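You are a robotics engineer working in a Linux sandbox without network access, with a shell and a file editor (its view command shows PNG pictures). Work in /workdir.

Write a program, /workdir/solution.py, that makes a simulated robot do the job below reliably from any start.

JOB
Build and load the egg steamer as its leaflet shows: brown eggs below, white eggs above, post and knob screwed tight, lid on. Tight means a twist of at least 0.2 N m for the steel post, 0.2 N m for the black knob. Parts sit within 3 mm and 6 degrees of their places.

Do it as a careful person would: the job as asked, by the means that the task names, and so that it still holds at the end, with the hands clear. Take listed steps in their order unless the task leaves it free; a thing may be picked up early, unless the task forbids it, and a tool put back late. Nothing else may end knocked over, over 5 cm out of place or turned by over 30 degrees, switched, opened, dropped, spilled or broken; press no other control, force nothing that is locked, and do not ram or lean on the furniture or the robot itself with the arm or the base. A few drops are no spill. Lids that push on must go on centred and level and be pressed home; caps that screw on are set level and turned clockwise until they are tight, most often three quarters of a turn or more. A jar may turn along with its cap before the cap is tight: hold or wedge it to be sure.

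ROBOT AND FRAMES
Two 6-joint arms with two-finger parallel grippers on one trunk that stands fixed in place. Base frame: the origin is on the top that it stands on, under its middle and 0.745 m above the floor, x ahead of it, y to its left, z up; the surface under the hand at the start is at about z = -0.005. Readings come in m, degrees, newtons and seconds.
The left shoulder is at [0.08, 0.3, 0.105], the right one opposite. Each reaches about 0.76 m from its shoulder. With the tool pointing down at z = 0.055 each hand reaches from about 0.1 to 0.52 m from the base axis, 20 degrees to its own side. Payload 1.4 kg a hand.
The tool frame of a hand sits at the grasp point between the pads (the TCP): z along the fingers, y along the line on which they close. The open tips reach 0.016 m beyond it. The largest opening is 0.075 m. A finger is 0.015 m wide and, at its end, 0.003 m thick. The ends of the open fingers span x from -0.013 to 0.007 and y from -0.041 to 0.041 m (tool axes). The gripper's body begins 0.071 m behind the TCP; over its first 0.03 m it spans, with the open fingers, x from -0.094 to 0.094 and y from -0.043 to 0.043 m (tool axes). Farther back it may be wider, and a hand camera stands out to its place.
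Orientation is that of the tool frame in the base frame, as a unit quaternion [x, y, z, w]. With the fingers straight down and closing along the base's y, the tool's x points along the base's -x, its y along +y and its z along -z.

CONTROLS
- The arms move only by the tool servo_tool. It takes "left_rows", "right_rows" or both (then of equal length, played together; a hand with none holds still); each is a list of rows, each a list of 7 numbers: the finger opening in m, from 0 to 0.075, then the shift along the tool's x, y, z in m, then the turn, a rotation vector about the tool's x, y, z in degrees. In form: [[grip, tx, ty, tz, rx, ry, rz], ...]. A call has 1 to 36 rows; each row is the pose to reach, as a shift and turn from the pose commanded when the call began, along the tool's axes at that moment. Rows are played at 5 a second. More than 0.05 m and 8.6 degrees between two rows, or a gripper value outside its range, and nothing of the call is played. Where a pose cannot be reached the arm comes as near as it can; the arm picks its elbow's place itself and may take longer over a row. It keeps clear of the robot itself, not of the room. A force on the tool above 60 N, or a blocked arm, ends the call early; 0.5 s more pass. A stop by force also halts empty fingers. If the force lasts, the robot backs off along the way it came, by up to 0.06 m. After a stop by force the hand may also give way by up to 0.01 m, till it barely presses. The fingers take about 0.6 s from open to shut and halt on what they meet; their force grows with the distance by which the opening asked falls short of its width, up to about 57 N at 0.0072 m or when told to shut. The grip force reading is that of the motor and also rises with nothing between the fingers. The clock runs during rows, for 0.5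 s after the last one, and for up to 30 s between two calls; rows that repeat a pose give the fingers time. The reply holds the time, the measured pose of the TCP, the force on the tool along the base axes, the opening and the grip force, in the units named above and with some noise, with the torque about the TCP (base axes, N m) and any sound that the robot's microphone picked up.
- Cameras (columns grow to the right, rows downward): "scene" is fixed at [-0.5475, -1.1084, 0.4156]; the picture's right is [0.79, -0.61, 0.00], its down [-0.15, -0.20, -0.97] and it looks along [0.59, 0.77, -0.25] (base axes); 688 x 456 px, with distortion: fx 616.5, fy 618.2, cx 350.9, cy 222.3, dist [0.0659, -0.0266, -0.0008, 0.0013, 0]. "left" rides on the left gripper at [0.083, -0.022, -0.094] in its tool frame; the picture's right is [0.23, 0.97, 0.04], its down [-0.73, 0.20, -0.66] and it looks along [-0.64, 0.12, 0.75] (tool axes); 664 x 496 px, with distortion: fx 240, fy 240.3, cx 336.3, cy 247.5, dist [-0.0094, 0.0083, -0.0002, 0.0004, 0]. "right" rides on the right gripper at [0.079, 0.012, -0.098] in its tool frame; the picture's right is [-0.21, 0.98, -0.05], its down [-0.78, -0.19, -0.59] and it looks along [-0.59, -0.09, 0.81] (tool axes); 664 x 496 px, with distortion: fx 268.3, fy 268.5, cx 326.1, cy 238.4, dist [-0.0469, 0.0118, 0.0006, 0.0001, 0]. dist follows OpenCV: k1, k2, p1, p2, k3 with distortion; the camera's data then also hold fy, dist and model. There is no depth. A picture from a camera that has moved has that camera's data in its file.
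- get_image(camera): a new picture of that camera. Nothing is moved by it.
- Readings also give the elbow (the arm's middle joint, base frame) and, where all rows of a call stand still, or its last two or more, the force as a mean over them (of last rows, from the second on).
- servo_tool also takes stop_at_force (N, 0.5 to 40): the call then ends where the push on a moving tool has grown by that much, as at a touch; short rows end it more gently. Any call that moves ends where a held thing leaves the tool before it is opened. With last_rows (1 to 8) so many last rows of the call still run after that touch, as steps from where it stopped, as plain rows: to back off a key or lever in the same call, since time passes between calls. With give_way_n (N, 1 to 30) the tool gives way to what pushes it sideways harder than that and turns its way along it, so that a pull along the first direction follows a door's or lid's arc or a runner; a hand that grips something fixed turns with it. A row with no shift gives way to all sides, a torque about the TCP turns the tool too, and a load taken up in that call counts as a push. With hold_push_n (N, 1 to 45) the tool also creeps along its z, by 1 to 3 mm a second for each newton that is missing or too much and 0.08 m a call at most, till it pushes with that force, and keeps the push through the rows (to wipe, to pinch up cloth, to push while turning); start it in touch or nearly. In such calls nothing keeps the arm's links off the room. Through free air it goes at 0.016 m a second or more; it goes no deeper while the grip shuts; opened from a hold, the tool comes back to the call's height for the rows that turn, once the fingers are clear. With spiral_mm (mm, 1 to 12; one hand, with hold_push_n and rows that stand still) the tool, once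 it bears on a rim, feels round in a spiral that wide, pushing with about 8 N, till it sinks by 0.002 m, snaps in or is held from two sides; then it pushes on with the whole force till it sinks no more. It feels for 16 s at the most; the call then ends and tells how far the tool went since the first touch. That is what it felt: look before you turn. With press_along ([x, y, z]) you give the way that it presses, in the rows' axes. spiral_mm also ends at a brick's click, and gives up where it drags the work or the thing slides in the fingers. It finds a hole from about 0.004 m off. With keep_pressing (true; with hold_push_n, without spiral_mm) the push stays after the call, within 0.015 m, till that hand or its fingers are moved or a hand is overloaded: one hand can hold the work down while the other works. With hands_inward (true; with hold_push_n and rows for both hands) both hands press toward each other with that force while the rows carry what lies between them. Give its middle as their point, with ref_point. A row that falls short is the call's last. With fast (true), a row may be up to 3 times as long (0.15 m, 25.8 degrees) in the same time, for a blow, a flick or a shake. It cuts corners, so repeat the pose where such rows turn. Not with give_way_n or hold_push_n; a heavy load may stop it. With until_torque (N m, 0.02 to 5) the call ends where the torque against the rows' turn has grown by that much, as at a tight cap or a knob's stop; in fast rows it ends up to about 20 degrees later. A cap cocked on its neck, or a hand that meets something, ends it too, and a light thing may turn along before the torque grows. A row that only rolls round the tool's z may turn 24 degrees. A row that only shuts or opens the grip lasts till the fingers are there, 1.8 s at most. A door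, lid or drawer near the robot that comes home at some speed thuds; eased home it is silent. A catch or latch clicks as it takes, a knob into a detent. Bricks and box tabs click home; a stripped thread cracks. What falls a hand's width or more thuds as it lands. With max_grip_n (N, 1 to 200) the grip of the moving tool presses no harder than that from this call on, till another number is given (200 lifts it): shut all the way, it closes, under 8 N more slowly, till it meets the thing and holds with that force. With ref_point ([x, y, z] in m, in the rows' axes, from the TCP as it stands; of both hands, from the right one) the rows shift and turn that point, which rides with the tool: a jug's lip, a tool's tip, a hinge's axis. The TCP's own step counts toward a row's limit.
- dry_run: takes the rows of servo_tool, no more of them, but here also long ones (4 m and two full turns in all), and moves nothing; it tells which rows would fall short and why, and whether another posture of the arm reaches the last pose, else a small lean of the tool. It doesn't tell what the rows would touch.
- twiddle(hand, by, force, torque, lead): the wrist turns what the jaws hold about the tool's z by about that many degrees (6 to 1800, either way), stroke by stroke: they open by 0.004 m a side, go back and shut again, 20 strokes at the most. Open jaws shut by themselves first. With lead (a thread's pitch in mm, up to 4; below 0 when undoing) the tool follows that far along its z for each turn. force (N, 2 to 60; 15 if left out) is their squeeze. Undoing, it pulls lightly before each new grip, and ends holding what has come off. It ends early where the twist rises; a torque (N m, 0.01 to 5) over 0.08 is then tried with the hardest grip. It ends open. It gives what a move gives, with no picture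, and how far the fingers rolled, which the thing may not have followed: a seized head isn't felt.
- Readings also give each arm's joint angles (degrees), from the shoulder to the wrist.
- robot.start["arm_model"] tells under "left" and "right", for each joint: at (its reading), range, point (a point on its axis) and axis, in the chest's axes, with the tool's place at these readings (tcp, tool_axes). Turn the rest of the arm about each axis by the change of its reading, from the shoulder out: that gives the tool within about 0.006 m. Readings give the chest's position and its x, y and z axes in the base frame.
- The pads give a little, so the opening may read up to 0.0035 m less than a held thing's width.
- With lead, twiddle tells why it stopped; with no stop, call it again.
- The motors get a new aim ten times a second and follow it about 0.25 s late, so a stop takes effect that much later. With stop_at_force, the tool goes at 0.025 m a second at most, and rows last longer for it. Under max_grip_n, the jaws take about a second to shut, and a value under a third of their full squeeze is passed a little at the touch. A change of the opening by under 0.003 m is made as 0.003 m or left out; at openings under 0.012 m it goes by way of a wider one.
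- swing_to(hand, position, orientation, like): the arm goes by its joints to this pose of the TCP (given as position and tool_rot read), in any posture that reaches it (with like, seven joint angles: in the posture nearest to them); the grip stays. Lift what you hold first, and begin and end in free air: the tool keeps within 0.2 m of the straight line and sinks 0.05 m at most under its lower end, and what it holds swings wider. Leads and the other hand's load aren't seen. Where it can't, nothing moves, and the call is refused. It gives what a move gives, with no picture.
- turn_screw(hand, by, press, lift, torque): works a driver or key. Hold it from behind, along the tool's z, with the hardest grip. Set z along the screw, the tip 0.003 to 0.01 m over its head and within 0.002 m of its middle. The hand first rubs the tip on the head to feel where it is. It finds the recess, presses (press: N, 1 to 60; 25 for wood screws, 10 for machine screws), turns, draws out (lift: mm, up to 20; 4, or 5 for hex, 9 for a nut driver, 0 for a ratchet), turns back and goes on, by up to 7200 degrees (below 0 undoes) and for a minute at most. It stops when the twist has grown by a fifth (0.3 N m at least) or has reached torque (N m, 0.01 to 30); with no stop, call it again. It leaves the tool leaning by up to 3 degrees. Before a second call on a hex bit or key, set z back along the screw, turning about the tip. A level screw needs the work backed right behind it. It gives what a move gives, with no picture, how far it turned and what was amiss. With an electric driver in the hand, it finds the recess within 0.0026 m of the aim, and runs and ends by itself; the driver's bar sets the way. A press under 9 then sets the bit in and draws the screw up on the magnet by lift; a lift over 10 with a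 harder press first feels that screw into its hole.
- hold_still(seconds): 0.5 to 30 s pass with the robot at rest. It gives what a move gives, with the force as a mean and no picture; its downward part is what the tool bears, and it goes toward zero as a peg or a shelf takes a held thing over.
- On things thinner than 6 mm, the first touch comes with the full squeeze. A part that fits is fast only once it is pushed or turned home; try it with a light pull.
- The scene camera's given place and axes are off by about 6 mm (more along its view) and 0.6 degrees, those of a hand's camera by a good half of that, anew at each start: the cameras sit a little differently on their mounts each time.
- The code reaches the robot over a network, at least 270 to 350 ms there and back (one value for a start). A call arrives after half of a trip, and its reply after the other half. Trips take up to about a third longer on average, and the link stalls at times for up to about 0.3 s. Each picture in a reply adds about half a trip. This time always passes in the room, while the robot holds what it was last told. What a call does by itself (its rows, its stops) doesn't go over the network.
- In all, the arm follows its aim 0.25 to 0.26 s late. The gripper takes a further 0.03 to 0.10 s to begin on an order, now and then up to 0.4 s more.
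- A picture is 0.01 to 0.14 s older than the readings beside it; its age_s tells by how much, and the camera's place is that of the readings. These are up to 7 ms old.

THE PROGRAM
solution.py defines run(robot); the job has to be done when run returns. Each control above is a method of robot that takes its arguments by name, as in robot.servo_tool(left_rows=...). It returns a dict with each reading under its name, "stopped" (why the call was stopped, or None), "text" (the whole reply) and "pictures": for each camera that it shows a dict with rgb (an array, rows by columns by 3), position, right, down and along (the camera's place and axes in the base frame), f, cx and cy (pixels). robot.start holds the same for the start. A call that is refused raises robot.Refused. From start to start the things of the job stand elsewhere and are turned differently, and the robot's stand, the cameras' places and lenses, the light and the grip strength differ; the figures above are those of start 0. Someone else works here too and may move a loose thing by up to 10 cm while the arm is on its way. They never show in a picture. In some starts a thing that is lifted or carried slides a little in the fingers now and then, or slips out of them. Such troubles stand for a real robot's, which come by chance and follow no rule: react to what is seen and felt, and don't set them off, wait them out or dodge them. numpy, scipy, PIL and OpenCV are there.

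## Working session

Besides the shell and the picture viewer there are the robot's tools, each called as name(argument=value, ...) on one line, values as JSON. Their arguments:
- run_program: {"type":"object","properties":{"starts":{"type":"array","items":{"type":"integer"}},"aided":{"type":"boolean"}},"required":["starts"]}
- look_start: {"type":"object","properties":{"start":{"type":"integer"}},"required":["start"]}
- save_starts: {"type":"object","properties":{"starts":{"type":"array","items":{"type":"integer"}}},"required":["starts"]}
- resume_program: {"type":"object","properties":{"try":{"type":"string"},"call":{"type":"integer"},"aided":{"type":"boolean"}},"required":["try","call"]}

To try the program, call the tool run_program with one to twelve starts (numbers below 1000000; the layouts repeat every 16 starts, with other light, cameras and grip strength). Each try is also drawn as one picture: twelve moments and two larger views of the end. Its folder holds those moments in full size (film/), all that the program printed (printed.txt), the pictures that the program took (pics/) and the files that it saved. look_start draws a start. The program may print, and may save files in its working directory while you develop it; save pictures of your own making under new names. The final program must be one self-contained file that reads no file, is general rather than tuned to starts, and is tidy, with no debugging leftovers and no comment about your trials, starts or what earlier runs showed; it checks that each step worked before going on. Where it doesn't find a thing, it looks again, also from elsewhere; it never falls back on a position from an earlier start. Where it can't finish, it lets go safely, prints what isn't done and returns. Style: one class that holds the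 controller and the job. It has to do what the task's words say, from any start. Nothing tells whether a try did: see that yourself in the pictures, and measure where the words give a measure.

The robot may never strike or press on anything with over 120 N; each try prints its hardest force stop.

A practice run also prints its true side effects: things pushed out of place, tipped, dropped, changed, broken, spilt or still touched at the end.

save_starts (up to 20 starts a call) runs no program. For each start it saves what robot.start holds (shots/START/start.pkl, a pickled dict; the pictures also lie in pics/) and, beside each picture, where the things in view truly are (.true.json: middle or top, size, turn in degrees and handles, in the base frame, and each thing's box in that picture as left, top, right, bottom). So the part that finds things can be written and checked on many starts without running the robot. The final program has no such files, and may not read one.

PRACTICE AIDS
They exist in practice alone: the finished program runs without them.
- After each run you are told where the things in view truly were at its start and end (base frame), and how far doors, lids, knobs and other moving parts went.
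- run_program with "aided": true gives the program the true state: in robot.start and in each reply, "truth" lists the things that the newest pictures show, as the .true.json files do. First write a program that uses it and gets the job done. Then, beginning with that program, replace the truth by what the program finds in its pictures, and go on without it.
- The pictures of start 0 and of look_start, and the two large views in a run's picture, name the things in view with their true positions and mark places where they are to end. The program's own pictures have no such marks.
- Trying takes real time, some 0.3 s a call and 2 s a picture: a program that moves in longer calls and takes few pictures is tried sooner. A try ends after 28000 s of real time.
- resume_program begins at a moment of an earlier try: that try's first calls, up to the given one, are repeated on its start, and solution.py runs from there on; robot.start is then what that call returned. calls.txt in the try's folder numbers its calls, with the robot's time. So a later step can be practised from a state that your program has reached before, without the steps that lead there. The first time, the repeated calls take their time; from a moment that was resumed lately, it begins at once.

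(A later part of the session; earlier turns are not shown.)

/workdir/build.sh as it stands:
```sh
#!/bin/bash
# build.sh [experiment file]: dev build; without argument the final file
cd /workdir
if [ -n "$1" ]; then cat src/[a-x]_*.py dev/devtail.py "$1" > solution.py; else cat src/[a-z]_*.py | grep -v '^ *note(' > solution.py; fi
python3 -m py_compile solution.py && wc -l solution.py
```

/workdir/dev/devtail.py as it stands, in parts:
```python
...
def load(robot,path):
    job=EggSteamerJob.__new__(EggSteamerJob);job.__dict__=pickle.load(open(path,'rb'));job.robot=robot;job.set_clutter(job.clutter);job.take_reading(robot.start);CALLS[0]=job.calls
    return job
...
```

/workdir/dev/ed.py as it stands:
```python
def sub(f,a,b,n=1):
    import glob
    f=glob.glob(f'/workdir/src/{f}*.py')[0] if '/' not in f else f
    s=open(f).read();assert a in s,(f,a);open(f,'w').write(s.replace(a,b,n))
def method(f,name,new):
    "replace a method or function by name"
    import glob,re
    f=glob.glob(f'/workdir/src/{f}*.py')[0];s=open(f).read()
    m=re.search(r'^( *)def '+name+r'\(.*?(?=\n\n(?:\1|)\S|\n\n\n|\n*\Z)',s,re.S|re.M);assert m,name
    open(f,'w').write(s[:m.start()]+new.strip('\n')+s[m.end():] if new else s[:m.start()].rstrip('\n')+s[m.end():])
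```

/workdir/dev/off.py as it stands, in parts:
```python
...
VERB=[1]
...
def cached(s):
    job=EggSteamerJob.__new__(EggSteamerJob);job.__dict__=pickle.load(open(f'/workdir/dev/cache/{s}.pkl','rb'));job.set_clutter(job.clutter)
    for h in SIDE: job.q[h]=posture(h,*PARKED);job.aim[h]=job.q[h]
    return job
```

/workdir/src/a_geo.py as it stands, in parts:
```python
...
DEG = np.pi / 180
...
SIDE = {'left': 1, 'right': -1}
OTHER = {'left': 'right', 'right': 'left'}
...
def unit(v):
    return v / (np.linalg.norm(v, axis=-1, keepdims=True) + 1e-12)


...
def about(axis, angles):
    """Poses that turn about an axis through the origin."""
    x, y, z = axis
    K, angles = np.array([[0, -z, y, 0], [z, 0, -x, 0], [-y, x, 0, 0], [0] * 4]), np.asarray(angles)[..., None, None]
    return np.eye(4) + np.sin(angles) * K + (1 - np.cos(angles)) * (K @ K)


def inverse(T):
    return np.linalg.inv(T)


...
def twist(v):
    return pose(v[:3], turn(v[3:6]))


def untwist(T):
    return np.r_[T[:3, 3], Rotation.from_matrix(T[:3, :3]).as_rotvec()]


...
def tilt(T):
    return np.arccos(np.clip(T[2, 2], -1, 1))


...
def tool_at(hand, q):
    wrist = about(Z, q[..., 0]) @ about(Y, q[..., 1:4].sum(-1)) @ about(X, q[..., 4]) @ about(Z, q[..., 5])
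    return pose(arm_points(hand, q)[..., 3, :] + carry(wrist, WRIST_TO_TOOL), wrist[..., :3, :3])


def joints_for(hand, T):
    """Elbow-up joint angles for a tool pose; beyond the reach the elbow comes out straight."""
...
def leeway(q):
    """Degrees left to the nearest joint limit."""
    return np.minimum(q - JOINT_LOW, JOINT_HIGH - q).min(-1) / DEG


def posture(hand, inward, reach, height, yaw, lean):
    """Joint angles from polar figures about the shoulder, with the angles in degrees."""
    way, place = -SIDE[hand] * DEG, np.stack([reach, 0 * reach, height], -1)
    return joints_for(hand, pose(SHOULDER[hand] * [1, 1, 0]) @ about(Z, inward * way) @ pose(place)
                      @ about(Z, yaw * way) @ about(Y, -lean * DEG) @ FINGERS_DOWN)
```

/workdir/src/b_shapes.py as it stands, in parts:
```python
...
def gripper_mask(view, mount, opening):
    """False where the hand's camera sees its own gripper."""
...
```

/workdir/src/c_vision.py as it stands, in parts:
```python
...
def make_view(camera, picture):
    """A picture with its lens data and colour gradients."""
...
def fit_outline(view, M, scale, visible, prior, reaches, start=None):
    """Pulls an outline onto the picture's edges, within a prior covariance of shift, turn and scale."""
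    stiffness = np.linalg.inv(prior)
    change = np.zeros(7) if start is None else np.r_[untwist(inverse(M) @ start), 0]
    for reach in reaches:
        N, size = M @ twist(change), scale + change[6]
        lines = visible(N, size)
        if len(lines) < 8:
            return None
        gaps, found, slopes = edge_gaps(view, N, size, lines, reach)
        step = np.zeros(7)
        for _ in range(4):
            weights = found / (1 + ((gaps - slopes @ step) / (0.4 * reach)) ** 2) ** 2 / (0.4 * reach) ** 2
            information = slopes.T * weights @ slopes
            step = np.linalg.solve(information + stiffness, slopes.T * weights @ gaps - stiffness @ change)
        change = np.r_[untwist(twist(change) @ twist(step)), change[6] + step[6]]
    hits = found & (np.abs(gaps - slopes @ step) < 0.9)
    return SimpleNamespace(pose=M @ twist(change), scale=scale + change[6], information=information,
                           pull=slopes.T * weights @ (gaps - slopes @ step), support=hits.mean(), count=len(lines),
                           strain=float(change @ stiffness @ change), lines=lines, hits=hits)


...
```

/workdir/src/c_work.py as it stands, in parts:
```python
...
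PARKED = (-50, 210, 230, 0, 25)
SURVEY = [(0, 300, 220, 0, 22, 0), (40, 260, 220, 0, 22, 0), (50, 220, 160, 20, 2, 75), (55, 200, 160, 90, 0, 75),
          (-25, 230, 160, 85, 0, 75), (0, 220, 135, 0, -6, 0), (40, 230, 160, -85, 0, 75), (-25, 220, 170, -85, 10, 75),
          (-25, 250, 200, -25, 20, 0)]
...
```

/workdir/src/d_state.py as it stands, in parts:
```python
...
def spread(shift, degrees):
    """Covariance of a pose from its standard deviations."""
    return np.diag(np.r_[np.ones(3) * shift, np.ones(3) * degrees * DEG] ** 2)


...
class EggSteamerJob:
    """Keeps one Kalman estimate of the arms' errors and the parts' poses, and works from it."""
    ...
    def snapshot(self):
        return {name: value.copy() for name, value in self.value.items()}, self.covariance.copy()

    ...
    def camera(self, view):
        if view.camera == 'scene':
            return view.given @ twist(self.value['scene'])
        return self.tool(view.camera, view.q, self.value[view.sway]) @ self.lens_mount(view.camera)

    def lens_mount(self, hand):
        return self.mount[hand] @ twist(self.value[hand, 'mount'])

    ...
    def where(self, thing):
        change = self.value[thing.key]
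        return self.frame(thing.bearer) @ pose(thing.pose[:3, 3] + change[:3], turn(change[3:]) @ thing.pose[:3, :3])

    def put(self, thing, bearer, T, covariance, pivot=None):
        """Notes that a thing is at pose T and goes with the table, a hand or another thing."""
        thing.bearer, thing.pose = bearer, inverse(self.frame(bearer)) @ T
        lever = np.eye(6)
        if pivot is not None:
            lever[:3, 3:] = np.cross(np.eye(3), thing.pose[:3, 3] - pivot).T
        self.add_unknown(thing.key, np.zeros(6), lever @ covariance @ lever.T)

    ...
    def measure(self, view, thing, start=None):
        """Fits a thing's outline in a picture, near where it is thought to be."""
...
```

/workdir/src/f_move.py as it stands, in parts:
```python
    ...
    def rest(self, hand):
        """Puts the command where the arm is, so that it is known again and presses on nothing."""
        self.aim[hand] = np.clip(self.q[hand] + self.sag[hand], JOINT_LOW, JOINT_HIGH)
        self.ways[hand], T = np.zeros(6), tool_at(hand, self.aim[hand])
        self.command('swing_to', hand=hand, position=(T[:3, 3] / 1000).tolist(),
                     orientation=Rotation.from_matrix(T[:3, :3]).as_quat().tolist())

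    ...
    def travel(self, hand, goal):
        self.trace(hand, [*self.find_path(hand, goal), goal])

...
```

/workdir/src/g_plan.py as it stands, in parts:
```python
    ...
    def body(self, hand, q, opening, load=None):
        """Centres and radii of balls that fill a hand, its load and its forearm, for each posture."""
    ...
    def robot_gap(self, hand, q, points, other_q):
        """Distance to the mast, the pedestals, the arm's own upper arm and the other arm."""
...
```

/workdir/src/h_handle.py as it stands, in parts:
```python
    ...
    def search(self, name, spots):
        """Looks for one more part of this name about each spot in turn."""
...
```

View /workdir/dev/m.png

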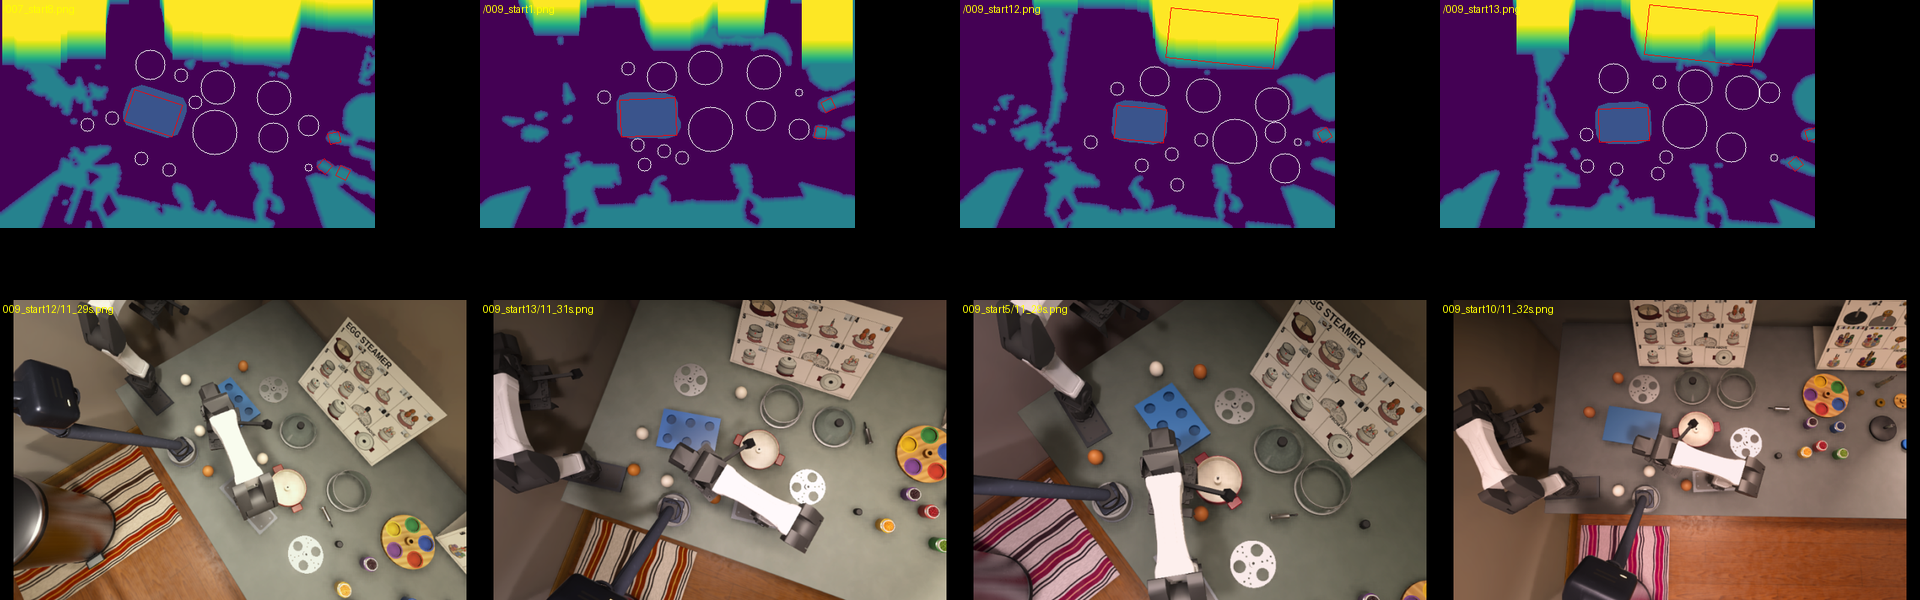

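```bash
cd /workdir && grep EXTRA runs/017_start1/notes.txt | cut -c1-250; grep -E '^(306|31[0-9]) +(est|gripped)' runs/017_start1/notes.txt | cut -c1-160; cd dev; python3 - <<'E'
from off import *
j=cached(13)
for P in [PARKED,(-15,130,230,0,22),(-20,150,240,0,26)]+[s[:5] for s in SURVEY]:
    q=posture('left',*P);p,r=j.body('left',q[None],75);print(P,q/DEG,(p[0]+r[:,None]).max(0),(p[0]-r[:,None]).min(0),(j.robot_gap('left',q[None],p,j.q['right'])-r).min())
E
cd ..; cat > dev/x5.py <<'E'
def experiment(robot):
    job=EggSteamerJob(robot);D=[];rng=np.random.default_rng(1)
    for h in SIDE: job.rest(h)
    for h in SIDE:
        for P in((0,230,150,0,0),(0,230,150,75,0),(0,230,150,-75,0),(50,230,150,0,0),(50,240,150,70,0),(40,240,150,-70,0)):
            job.travel(h,posture(h,*P));T0=tool_at(h,job.aim[h])
            n=0
            while n<22:
                F=(rng.uniform(-40,40),rng.uniform(40,130),rng.uniform(15,150),P[3]+rng.uniform(-40,40),rng.uniform(-30,30)) if P[0]==0 else (rng.uniform(80,100),rng.uniform(200,380),rng.uniform(15,120),P[3]+rng.uniform(-40,40),rng.uniform(-20,40))
                q=posture(h,*F)
                if leeway(q)<3: continue
                n+=1;T=tool_at(h,q);m=untwist(inverse(T0)@T)
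                r=robot.r.dry_run(**{h+'_rows':[[.06,*(m[:3]/1000),*(m[3:]/DEG)]]})
                D.append((h,T0,m,r['text']))
        job.travel(h,posture(h,0,330,150,0,5))
    pickle.dump((D,job.mount),open('dry.pkl','wb'))
E
./build.sh dev/x5.py
```

```text
317 EXTRA servo_tool {'left hand out of reach, approached as far as the arm can': "row 16 (row 16: the arm would meet the robot's body; short by 0.003 m and 0.0 degrees)"}
320 EXTRA servo_tool {'left hand out of reach, approached as far as the arm can': 'row 4 (row 4: the arm would meet the other arm; short by 0.004 m and 0.0 degrees)'}
306   est brown egg [103.99   4.01  20.33] z0 20.3 tilt 90.2 true ([103.0, 4.0, 19.0], 89, 179.0, [-13.0, 51.0])
306   est white egg [182.31 117.29  26.36] z0 26.4 tilt 1.6 true ([181.0, 118.0, 26.0], 0, -113.0, [-4.0, 55.0])
311   est brown egg [104.02   3.54  19.91] z0 19.9 tilt 91.5 true ([103.0, 4.0, 19.0], 89, 179.0, [-13.0, 51.0])
313 gripped 45.30 45.84 6.50
315   est brown egg [103.76   4.32  68.19] z0 68.2 tilt 91.0 true ([102.0, 5.0, 67.0], 89, 179.0, [35.0, 99.0])
(-50, 210, 230, 0, 25) [ 50.   -21.3   97.84  78.47   0.     0.  ] [265.04 543.96 504.38] [-38.8  191.85 217.82] 56.10267598300284
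(-15, 130, 230, 0, 22) [ 15.   -33.58 102.44  89.14  -0.    -0.  ] [252.07 409.51 507.28] [-111.73  217.38  218.37] 21.33044076075099
(-20, 150, 240, 0, 26) [ 20.   -32.22 100.36  85.86  -0.    -0.  ] [263.13 427.86 513.27] [-103.49  208.69  229.27] 31.608678030915286
(0, 300, 220, 0, 22) [ 0.   -1.02 83.8  75.22 -0.    0.  ] [418.22 362.   497.28] [ 25.31 235.97 208.66] 87.57737286734132
(40, 260, 220, 0, 22) [-40.    -9.44  91.36  76.08   0.    -0.  ] [333.21 364.98 497.28] [ -7.85  44.78 207.34] 76.61776147395486
(50, 220, 160, 20, 2) [-52.92  -3.53  99.74  81.88   0.59  17.07] [281.1  347.03 439.69] [ 12.25  19.27 141.81] 45.80915565689544
(55, 200, 160, 90, 0) [-67.41 -14.11 108.92  85.19  -0.    77.59] [249.92 390.94 438.3 ] [ -7.04  27.81 143.32] 98.99973827721371
(-25, 230, 160, 85, 0) [ 14.38  -6.98 103.17  83.81  -0.    74.38] [372.04 489.06 438.3 ] [ -1.71 247.   144.06] 113.53079199083484
(0, 220, 135, 0, -6) [ 0.    3.62 99.94 82.44 -0.    0.  ] [423.9  362.2  418.47] [ 46.68 236.26 117.08] 40.25159490881535
(40, 230, 160, -85, 0) [-29.38  -6.98 103.17  83.81  -0.   -74.38] [344.51 355.93 438.3 ] [ -0.53  48.18 142.53] 116.20258167959946
(-25, 220, 170, -85, 10) [ 28.72 -10.32 102.51  86.29  -9.88 -81.14] [331.89 490.85 453.39] [-13.95 236.88 153.83] 111.13254184214415
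(-25, 250, 200, -25, 20) [ 23.41 -10.27  96.28  75.96  -8.81 -25.19] [365.3  492.51 479.69] [-14.84 239.25 187.56] 96.72571690459651
1834 solution.py
```

run_program(starts=[7], aided=true)

```text
start 7: the program ran to its end; ended at 171 s after 280 calls; force stops 0; side effects: none; picture: runs/018_start7/film.png
truly, at the start (base frame, m): steamer base middle [0.302, 0.025, 0.026], turned -68.0 degrees; egg rack middle [0.227, -0.244, 0.005], turned -88.0 degrees; glass collar middle [0.478, -0.044, 0.035], turned -73.0 degrees; egg rack middle [0.391, 0.25, 0.005], turned -78.0 degrees; glass lid middle [0.472, -0.238, 0.036], turned 95.0 degrees; brown egg middle [0.169, -0.008, 0.024], turned -80.0 degrees; brown egg middle [0.307, 0.38, 0.024], turned -73.0 degrees; brown egg middle [0.1, 0.001, 0.024], turned -144.0 degrees; white egg middle [0.142, 0.388, 0.024], turned -133.0 degrees; white egg middle [0.488, 0.307, 0.024], turned 115.0 degrees; white egg middle [0.478, 0.07, 0.024], turned 73.0 degrees; steel post middle [0.207, -0.113, 0.007], turned -38.0 degrees; black knob middle [0.377, -0.403, 0.01], turned -154.0 degrees; yellow topping pot middle [0.365, -0.461, 0.023], turned 114.0 degrees; egg holder middle [0.233, 0.236, 0.006], turned 106.0 degrees; purple topping pot middle [0.492, -0.458, 0.023], turned 151.0 degrees
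truly, at the end (base frame, m): steamer base middle [0.302, 0.025, 0.026], turned -68.0 degrees; egg rack middle [0.227, -0.244, 0.005], turned -88.0 degrees; glass collar middle [0.478, -0.044, 0.035], turned -73.0 degrees; egg rack middle [0.391, 0.25, 0.005], turned -78.0 degrees; glass lid middle [0.466, -0.306, 0.036], turned 95.0 degrees; brown egg middle [0.169, -0.008, 0.024], turned -80.0 degrees; brown egg middle [0.307, 0.38, 0.024], turned -73.0 degrees; brown egg middle [0.1, 0.001, 0.024], turned -144.0 degrees; white egg middle [0.142, 0.388, 0.024], turned -133.0 degrees; white egg middle [0.488, 0.307, 0.024], turned 115.0 degrees; white egg middle [0.478, 0.07, 0.024], turned 73.0 degrees; steel post middle [0.207, -0.113, 0.007], turned -38.0 degrees; black knob middle [0.377, -0.403, 0.01], turned -154.0 degrees; yellow topping pot middle [0.365, -0.461, 0.023], turned 114.0 degrees; egg holder middle [0.233, 0.236, 0.006], turned 106.0 degrees; purple topping pot middle [0.492, -0.458, 0.023], turned 151.0 degrees
```

```bash
cd /workdir/dev && python3 - <<'E'
from off import *
import re,collections
D,mount=pickle.load(open('../runs/018_start7/dry.pkl','rb'))
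for d in D[:3]+D[70:72]: print(d[3][:600].replace('\n',' | '))
print(collections.Counter(re.sub(r'[-\d.]+','#',d[3])[:130] for d in D))
E
```

```text
left hand would fall short: row 1 (row 1: the arm would meet the robot's body; short by 0.012 m and 3.0 degrees; no clear posture reaches the last pose from here; it does with the tool turned by [-12.0, 9.0, 3.0] degrees about the base axes)
every row is in reach
left hand would fall short: row 1 (row 1: the arm would meet the robot's body; short by 0.029 m and 7.0 degrees; no clear posture reaches the last pose from here; it does with the tool turned by [-21.0, 20.0, 6.0] degrees about the base axes)
left hand would fall short: row 1 (row 1: the arm would meet the robot's body; short by 0.047 m and 15.0 degrees; no clear posture reaches the last pose from here; it does with the tool turned by [-28.0, 9.0, 0.0] degrees about the base axes)
every row is in reach
Counter({"left hand would fall short: row # (row #: the arm would meet the robot's body; short by # m and # degrees; no clear posture reache": 92, 'every row is in reach': 86, "right hand would fall short: row # (row #: the arm would meet the robot's body; short by # m and # degrees; no clear posture reach": 84, "left hand would fall short: row # (row #: the arm would meet the robot's body; short by # m and # degrees; another posture of the ": 1, "right hand would fall short: row # (row #: the arm would meet the robot's body; short by # m and # degrees; another posture of the": 1})
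```

```bash
cd /workdir/dev && cat > dry.py <<'E'
from off import *
import re
D,mount=pickle.load(open('../runs/018_start7/dry.pkl','rb'));j=cached(7);j.mount=mount;j.tool=lambda h,q:tool_at(h,q)
R=[]
for i,(h,T0,m,t) in enumerate(D):
    g=re.search(r'short by ([\d.]+) m',t);short=float(g[1])*1000 if g else 0
    T=T0@twist(m*(1-short/np.linalg.norm(m[:3])));q=joints_for(h,T)[None];p,r=j.body(h,q,60)
    gp=(j.robot_gap(h,q,p,posture(OTHER[h],0,330,150,0,5))-r)[0];k=gp.argmin()
    R.append((i//22,short>0,gp[k],k-len(r),p[0,k],T[:3,3]))
for g in range(12):
    a=sorted([x for x in R if x[0]==g and x[1]],key=lambda x:-x[2]);b=[x[2] for x in R if x[0]==g and not x[1]]
    print(g,'stop',[int(x[2]) for x in a],'free',b and int(min(b)))
    for x in a[:2]: print('      ',x[3],x[4].round(),x[5].round())
E
python3 dry.py
```

```text
0 stop [1, -2, -7, -9, -10, -11, -15, -16, -16, -17, -18, -18, -19, -23, -23, -24] free -5
       -9 [ 89. 246. 205.] [141. 288.  81.]
       -90 [116. 318. 121.] [127. 287. 120.]
1 stop [13, 12, 12, 11, 11, 10, 10, 10, 10, 9, 9, 9, 8, 7, 0, -5, -6, -10] free 6
       -25 [149. 314. 109.] [189. 334.  54.]
       -28 [138. 286. 135.] [177. 289.  98.]
2 stop [14, 14, 14, 13, 13, 12, 12, 12, 11, 11, 11, 10, 10, 9, 9, 2] free 11
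       -71 [136. 347. 108.] [193. 337.  68.]
       -71 [150. 314. 107.] [194. 291.  58.]
3 stop [17, 10, 7, 3, 3, 2, 1, -2, -2, -4, -7, -7, -7, -8, -22] free 2
       -27 [55. 32. 99.] [102. 102.  62.]
       -58 [40. -2. 97.] [ 72.   0. 109.]
4 stop [6, 3, 2, 2, 0, -2, -2, -2, -3, -5, -5, -7, -9, -12, -14, -16, -17] free -11
       -66 [ 38.  15. 126.] [104.  48.  37.]
       -23 [ 31.  -5. 146.] [118.  17.  71.]
5 stop [3, 2, 0, 0, -2, -4, -7, -16, -20, -23, -30] free -20
       -47 [36. 57. 42.] [48. 89. 34.]
       -28 [33. 60. 59.] [74. 72. 26.]
6 stop [-1, -2, -3, -15, -16, -17, -18, -19, -20, -21, -21, -21, -21] free -20
       -9 [ 101. -268.  218.] [ 140. -324.   99.]
       -9 [  90. -250.  181.] [ 142. -318.   73.]
7 stop [17, 14, 12, 12, 12, 12, 11, 11, 11, 11, 10, -2, -4] free 3
       -70 [ 154. -307.  110.] [ 197. -308.   60.]
       -70 [ 138. -254.   97.] [ 180. -268.   48.]
8 stop [14, 13, 13, 13, 12, 12, 11, 11, 11, 11, 11, 10, 10, 10, 9, 6] free 7
       -25 [ 144. -330.  107.] [ 193. -302.   65.]
       -24 [ 149. -318.  114.] [ 190. -320.   63.]
9 stop [15, 2, 1, 1, 1, 0, 0, -6, -9] free -3
       -73 [ 61. -18.  96.] [118. -73.  50.]
       -73 [56. -8. 85.] [ 76. -90.  47.]
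10 stop [9, 4, 3, 2, 0, -1, -3, -3, -6, -7, -8, -8, -10, -10, -11, -13, -13, -17] free -8
       -73 [ 54. -10.  96.] [113.   8.  28.]
       -69 [ 31.   8. 152.] [96. 11. 54.]
11 stop [5, 3, 1, -2, -4, -5, -13, -14, -17, -20, -21, -21, -21, -22, -28, -29] free -15
       -104 [ 25. -36.  89.] [ 46. -61. 100.]
       -78 [ 51. -47.  50.] [ 63. -82.  24.]
```

```bash
cd /workdir/dev && cat >> off.py <<'E'
import json
from PIL import Image
def at(run,call):
    "job state just before the picture of this call is used, and the view"
    d,c,sway,truth=pickle.load(open(f'/workdir/runs/{run}/st/%03d.pkl'%call,'rb'))
    j=EggSteamerJob.__new__(EggSteamerJob);j.__dict__=d
    f=sorted(glob.glob(f'/workdir/runs/{run}/pics/%03d_{c}.png'%call))[0]
    P=json.load(open(f[:-3]+'json'));P['rgb']=np.array(Image.open(f).convert('RGB'));v=make_view(c,P)
    v.q,v.sway,v.opening=j.q[c],sway,j.opening[c];v.free=gripper_mask(v,j.lens_mount(c),v.opening);v.truth=truth;v.call=call
    return j,v
def calls(run): return sorted(int(f[-8:-4].strip('/')) for f in glob.glob(f'/workdir/runs/{run}/st/*.pkl'))
E
cat ../runs/017_start0/pics/076_right.json | head -c 600; PYTHONPATH=. python3 - <<'E'
from ed import *
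sub('c_vi',"""    hits = found & (np.abs(gaps - slopes @ step) < 0.9)
    return SimpleNamespace(pose=M @ twist(change), scale=scale + change[6], information=information,
                           pull=slopes.T * weights @ (gaps - slopes @ step), support=hits.mean(), count=len(lines),
                           strain=float(change @ stiffness @ change), lines=lines, hits=hits)
""","""    misses = gaps - slopes @ step
    return SimpleNamespace(pose=M @ twist(change), scale=scale + change[6], information=information,
                           pull=slopes.T * weights @ misses, strain=float(change @ stiffness @ change),
                           support=np.mean(found & (np.abs(misses) < 0.9)), closeness=np.mean(found * np.exp(-(misses / 0.5) ** 2)))
""")
E
cat > e1.py <<'E'
from off import *
VERB[0]=0
for run,cs in (('017_start1',range(295,316)),('017_start0',list(range(431,444))+list(range(815,828))+[333,335,768,742])):
  for c in calls(run):
    if c not in cs: continue
    j,v=at(run,c)
    for t in j.things:
        if t.kind!='egg': continue
        T=j.where(t);d=j.camera(v)[:3,3]-T[:3,3]
        if np.linalg.norm(d)>300: continue
        out=[]
        for F in(0,np.pi):
            b=j.snapshot();p=t.pose;j.put(t,t.bearer,T@about(X,F),spread(1.5,8));f=j.measure(v,t);j.value,j.covariance=b;t.pose=p
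            if f and f.share>.5: out+=[f.support,f.closeness]
        if len(out)==4 and out[0]>.6: print(c,t.name[:1],'tilt %d d %d off %d'%(tilt(T)/DEG,np.linalg.norm(d),np.arccos(unit(d)@T[:3,2])/DEG),np.array(out),'%.2f'%(out[1]-out[3]))
E
python3 e1.py
```

```text
cat: ../runs/017_start0/pics/076_right.json: No such file or directory
Traceback (most recent call last):
  File "/workdir/dev/e1.py", line 6, in <module>
    j,v=at(run,c)
        ~~^^^^^^^
  File "/workdir/dev/off.py", line 55, in at
    f=sorted(glob.glob(f'/workdir/runs/{run}/pics/%03d_{c}.png'%call))[0]
      ~~~~~~~~~~~~~~~~~~~~~~~~~~~~~~~~~~~~~~~~~~~~~~~~~~~~~~~~~~~~~~~~^^^
IndexError: list index out of range
```

```bash
cd /workdir/dev && ls ../runs/017_start0/pics/*.png | xargs -n1 basename | tr '\n' ' '; du -sh ../runs/017_start0/* ../runs; df -h /workdir | tail -1
```

```text
000_left.png 000_right.png 000_scene.png 005_left.png 007_left.png 010_left.png 012_left.png 015_left.png 018_left.png 021_left.png 023_left.png 026_left.png 030_right.png 033_right.png 035_right.png 038_right.png 041_right.png 043_right.png 046_right.png 048_right.png 051_right.png 057_right.png 060_right.png 063_right.png 068_right.png 072_right.png 080_right.png 093_right.png 097_right.png 100_right.png 102_right.png 105_right.png 107_right.png 110_right.png 112_right.png 116_left.png 119_left.png 121_left.png 123_left.png 126_left.png 129_right.png 132_right.png 137_left.png 143_right.png 149_left.png 155_right.png 159_left.png 162_left.png 165_right.png 167_right.png 170_right.png 172_right.png 175_right.png 179_right.png 182_right.png 186_right.png 192_right.png 197_right.png 352_right.png 372_left.png 374_left.png 380_right.png 382_right.png 385_right.png 389_right.png 391_right.png 396_right.png 406_right.png 410_left.png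 412_left.png 415_left.png 417_left.png 420_left.png 424_left.png 427_left.png 432_left.png 441_left.png 444_left.png 446_left.png 448_left.png 456_left.png 458_left.png 462_left.png 466_left.png 468_left.png 471_left.png 481_left.png 484_left.png 488_right.png 490_right.png 495_left.png 500_right.png 502_right.png 506_right.png 510_right.png 512_right.png 520_right.png 526_right.png 530_left.png 532_left.png 537_left.png 541_left.png 543_left.png 548_left.png 557_left.png 562_right.png 564_right.png 570_right.png 574_right.png 576_right.png 580_right.png 589_right.png 592_right.png 755_right.png 790_right.png 794_left.png 800_right.png 802_right.png 808_right.png 812_right.png 815_right.png 818_right.png 823_right.png 827_left.png 829_left.png 833_left.png 837_left.png 839_left.png 843_left.png 850_left.png 855_right.png 858_right.png 861_right.png 865_right.png 867_right.png 870_right.png 876_right.png 879_right.png 883_left.png 885_left.png 889_right.png 892_right.png 894_right.png 898_right.png 903_right.png 905_right.png 911_right.png 921_right.png 20K	../runs/017_start0/calls.txt
2.6M	../runs/017_start0/film
1.2M	../runs/017_start0/film.png
2.3M	../runs/017_start0/job_01_c41_t118.1.pkl
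2.5M	../runs/017_start0/job_02_c74_t179.9.pkl
2.9M	../runs/017_start0/job_03_c158_t447.3.pkl
2.9M	../runs/017_start0/job_04_c321_t760.4.pkl
2.9M	../runs/017_start0/job_05_c329_t788.2.pkl
2.9M	../runs/017_start0/job_06_c359_t852.5.pkl
2.9M	../runs/017_start0/job_07_c393_t927.2.pkl
2.9M	../runs/017_start0/job_08_c431_t1015.1.pkl
2.9M	../runs/017_start0/job_09_c444_t1067.1.pkl
2.9M	../runs/017_start0/job_10_c474_t1128.4.pkl
2.9M	../runs/017_start0/job_11_c504_t1188.1.pkl
2.9M	../runs/017_start0/job_12_c535_t1248.9.pkl
2.9M	../runs/017_start0/job_13_c728_t1622.3.pkl
2.9M	../runs/017_start0/job_14_c735_t1648.1.pkl
2.9M	../runs/017_start0/job_15_c763_t1709.7.pkl
2.9M	../runs/017_start0/job_16_c790_t1766.6.pkl
2.9M	../runs/017_start0/job_17_c815_t1821.4.pkl
2.9M	../runs/017_start0/job_18_c828_t1866.3.pkl
2.9M	../runs/017_start0/job_19_c859_t1922.1.pkl
112K	../runs/017_start0/notes.txt
25M	../runs/017_start0/ov
63M	../runs/017_start0/pics
0	../runs/017_start0/printed.txt
100K	../runs/017_start0/solution.py
127M	../runs/017_start0/st
1.6G	../runs
/dev/vda        252G  3.5G   78G   5% /
```

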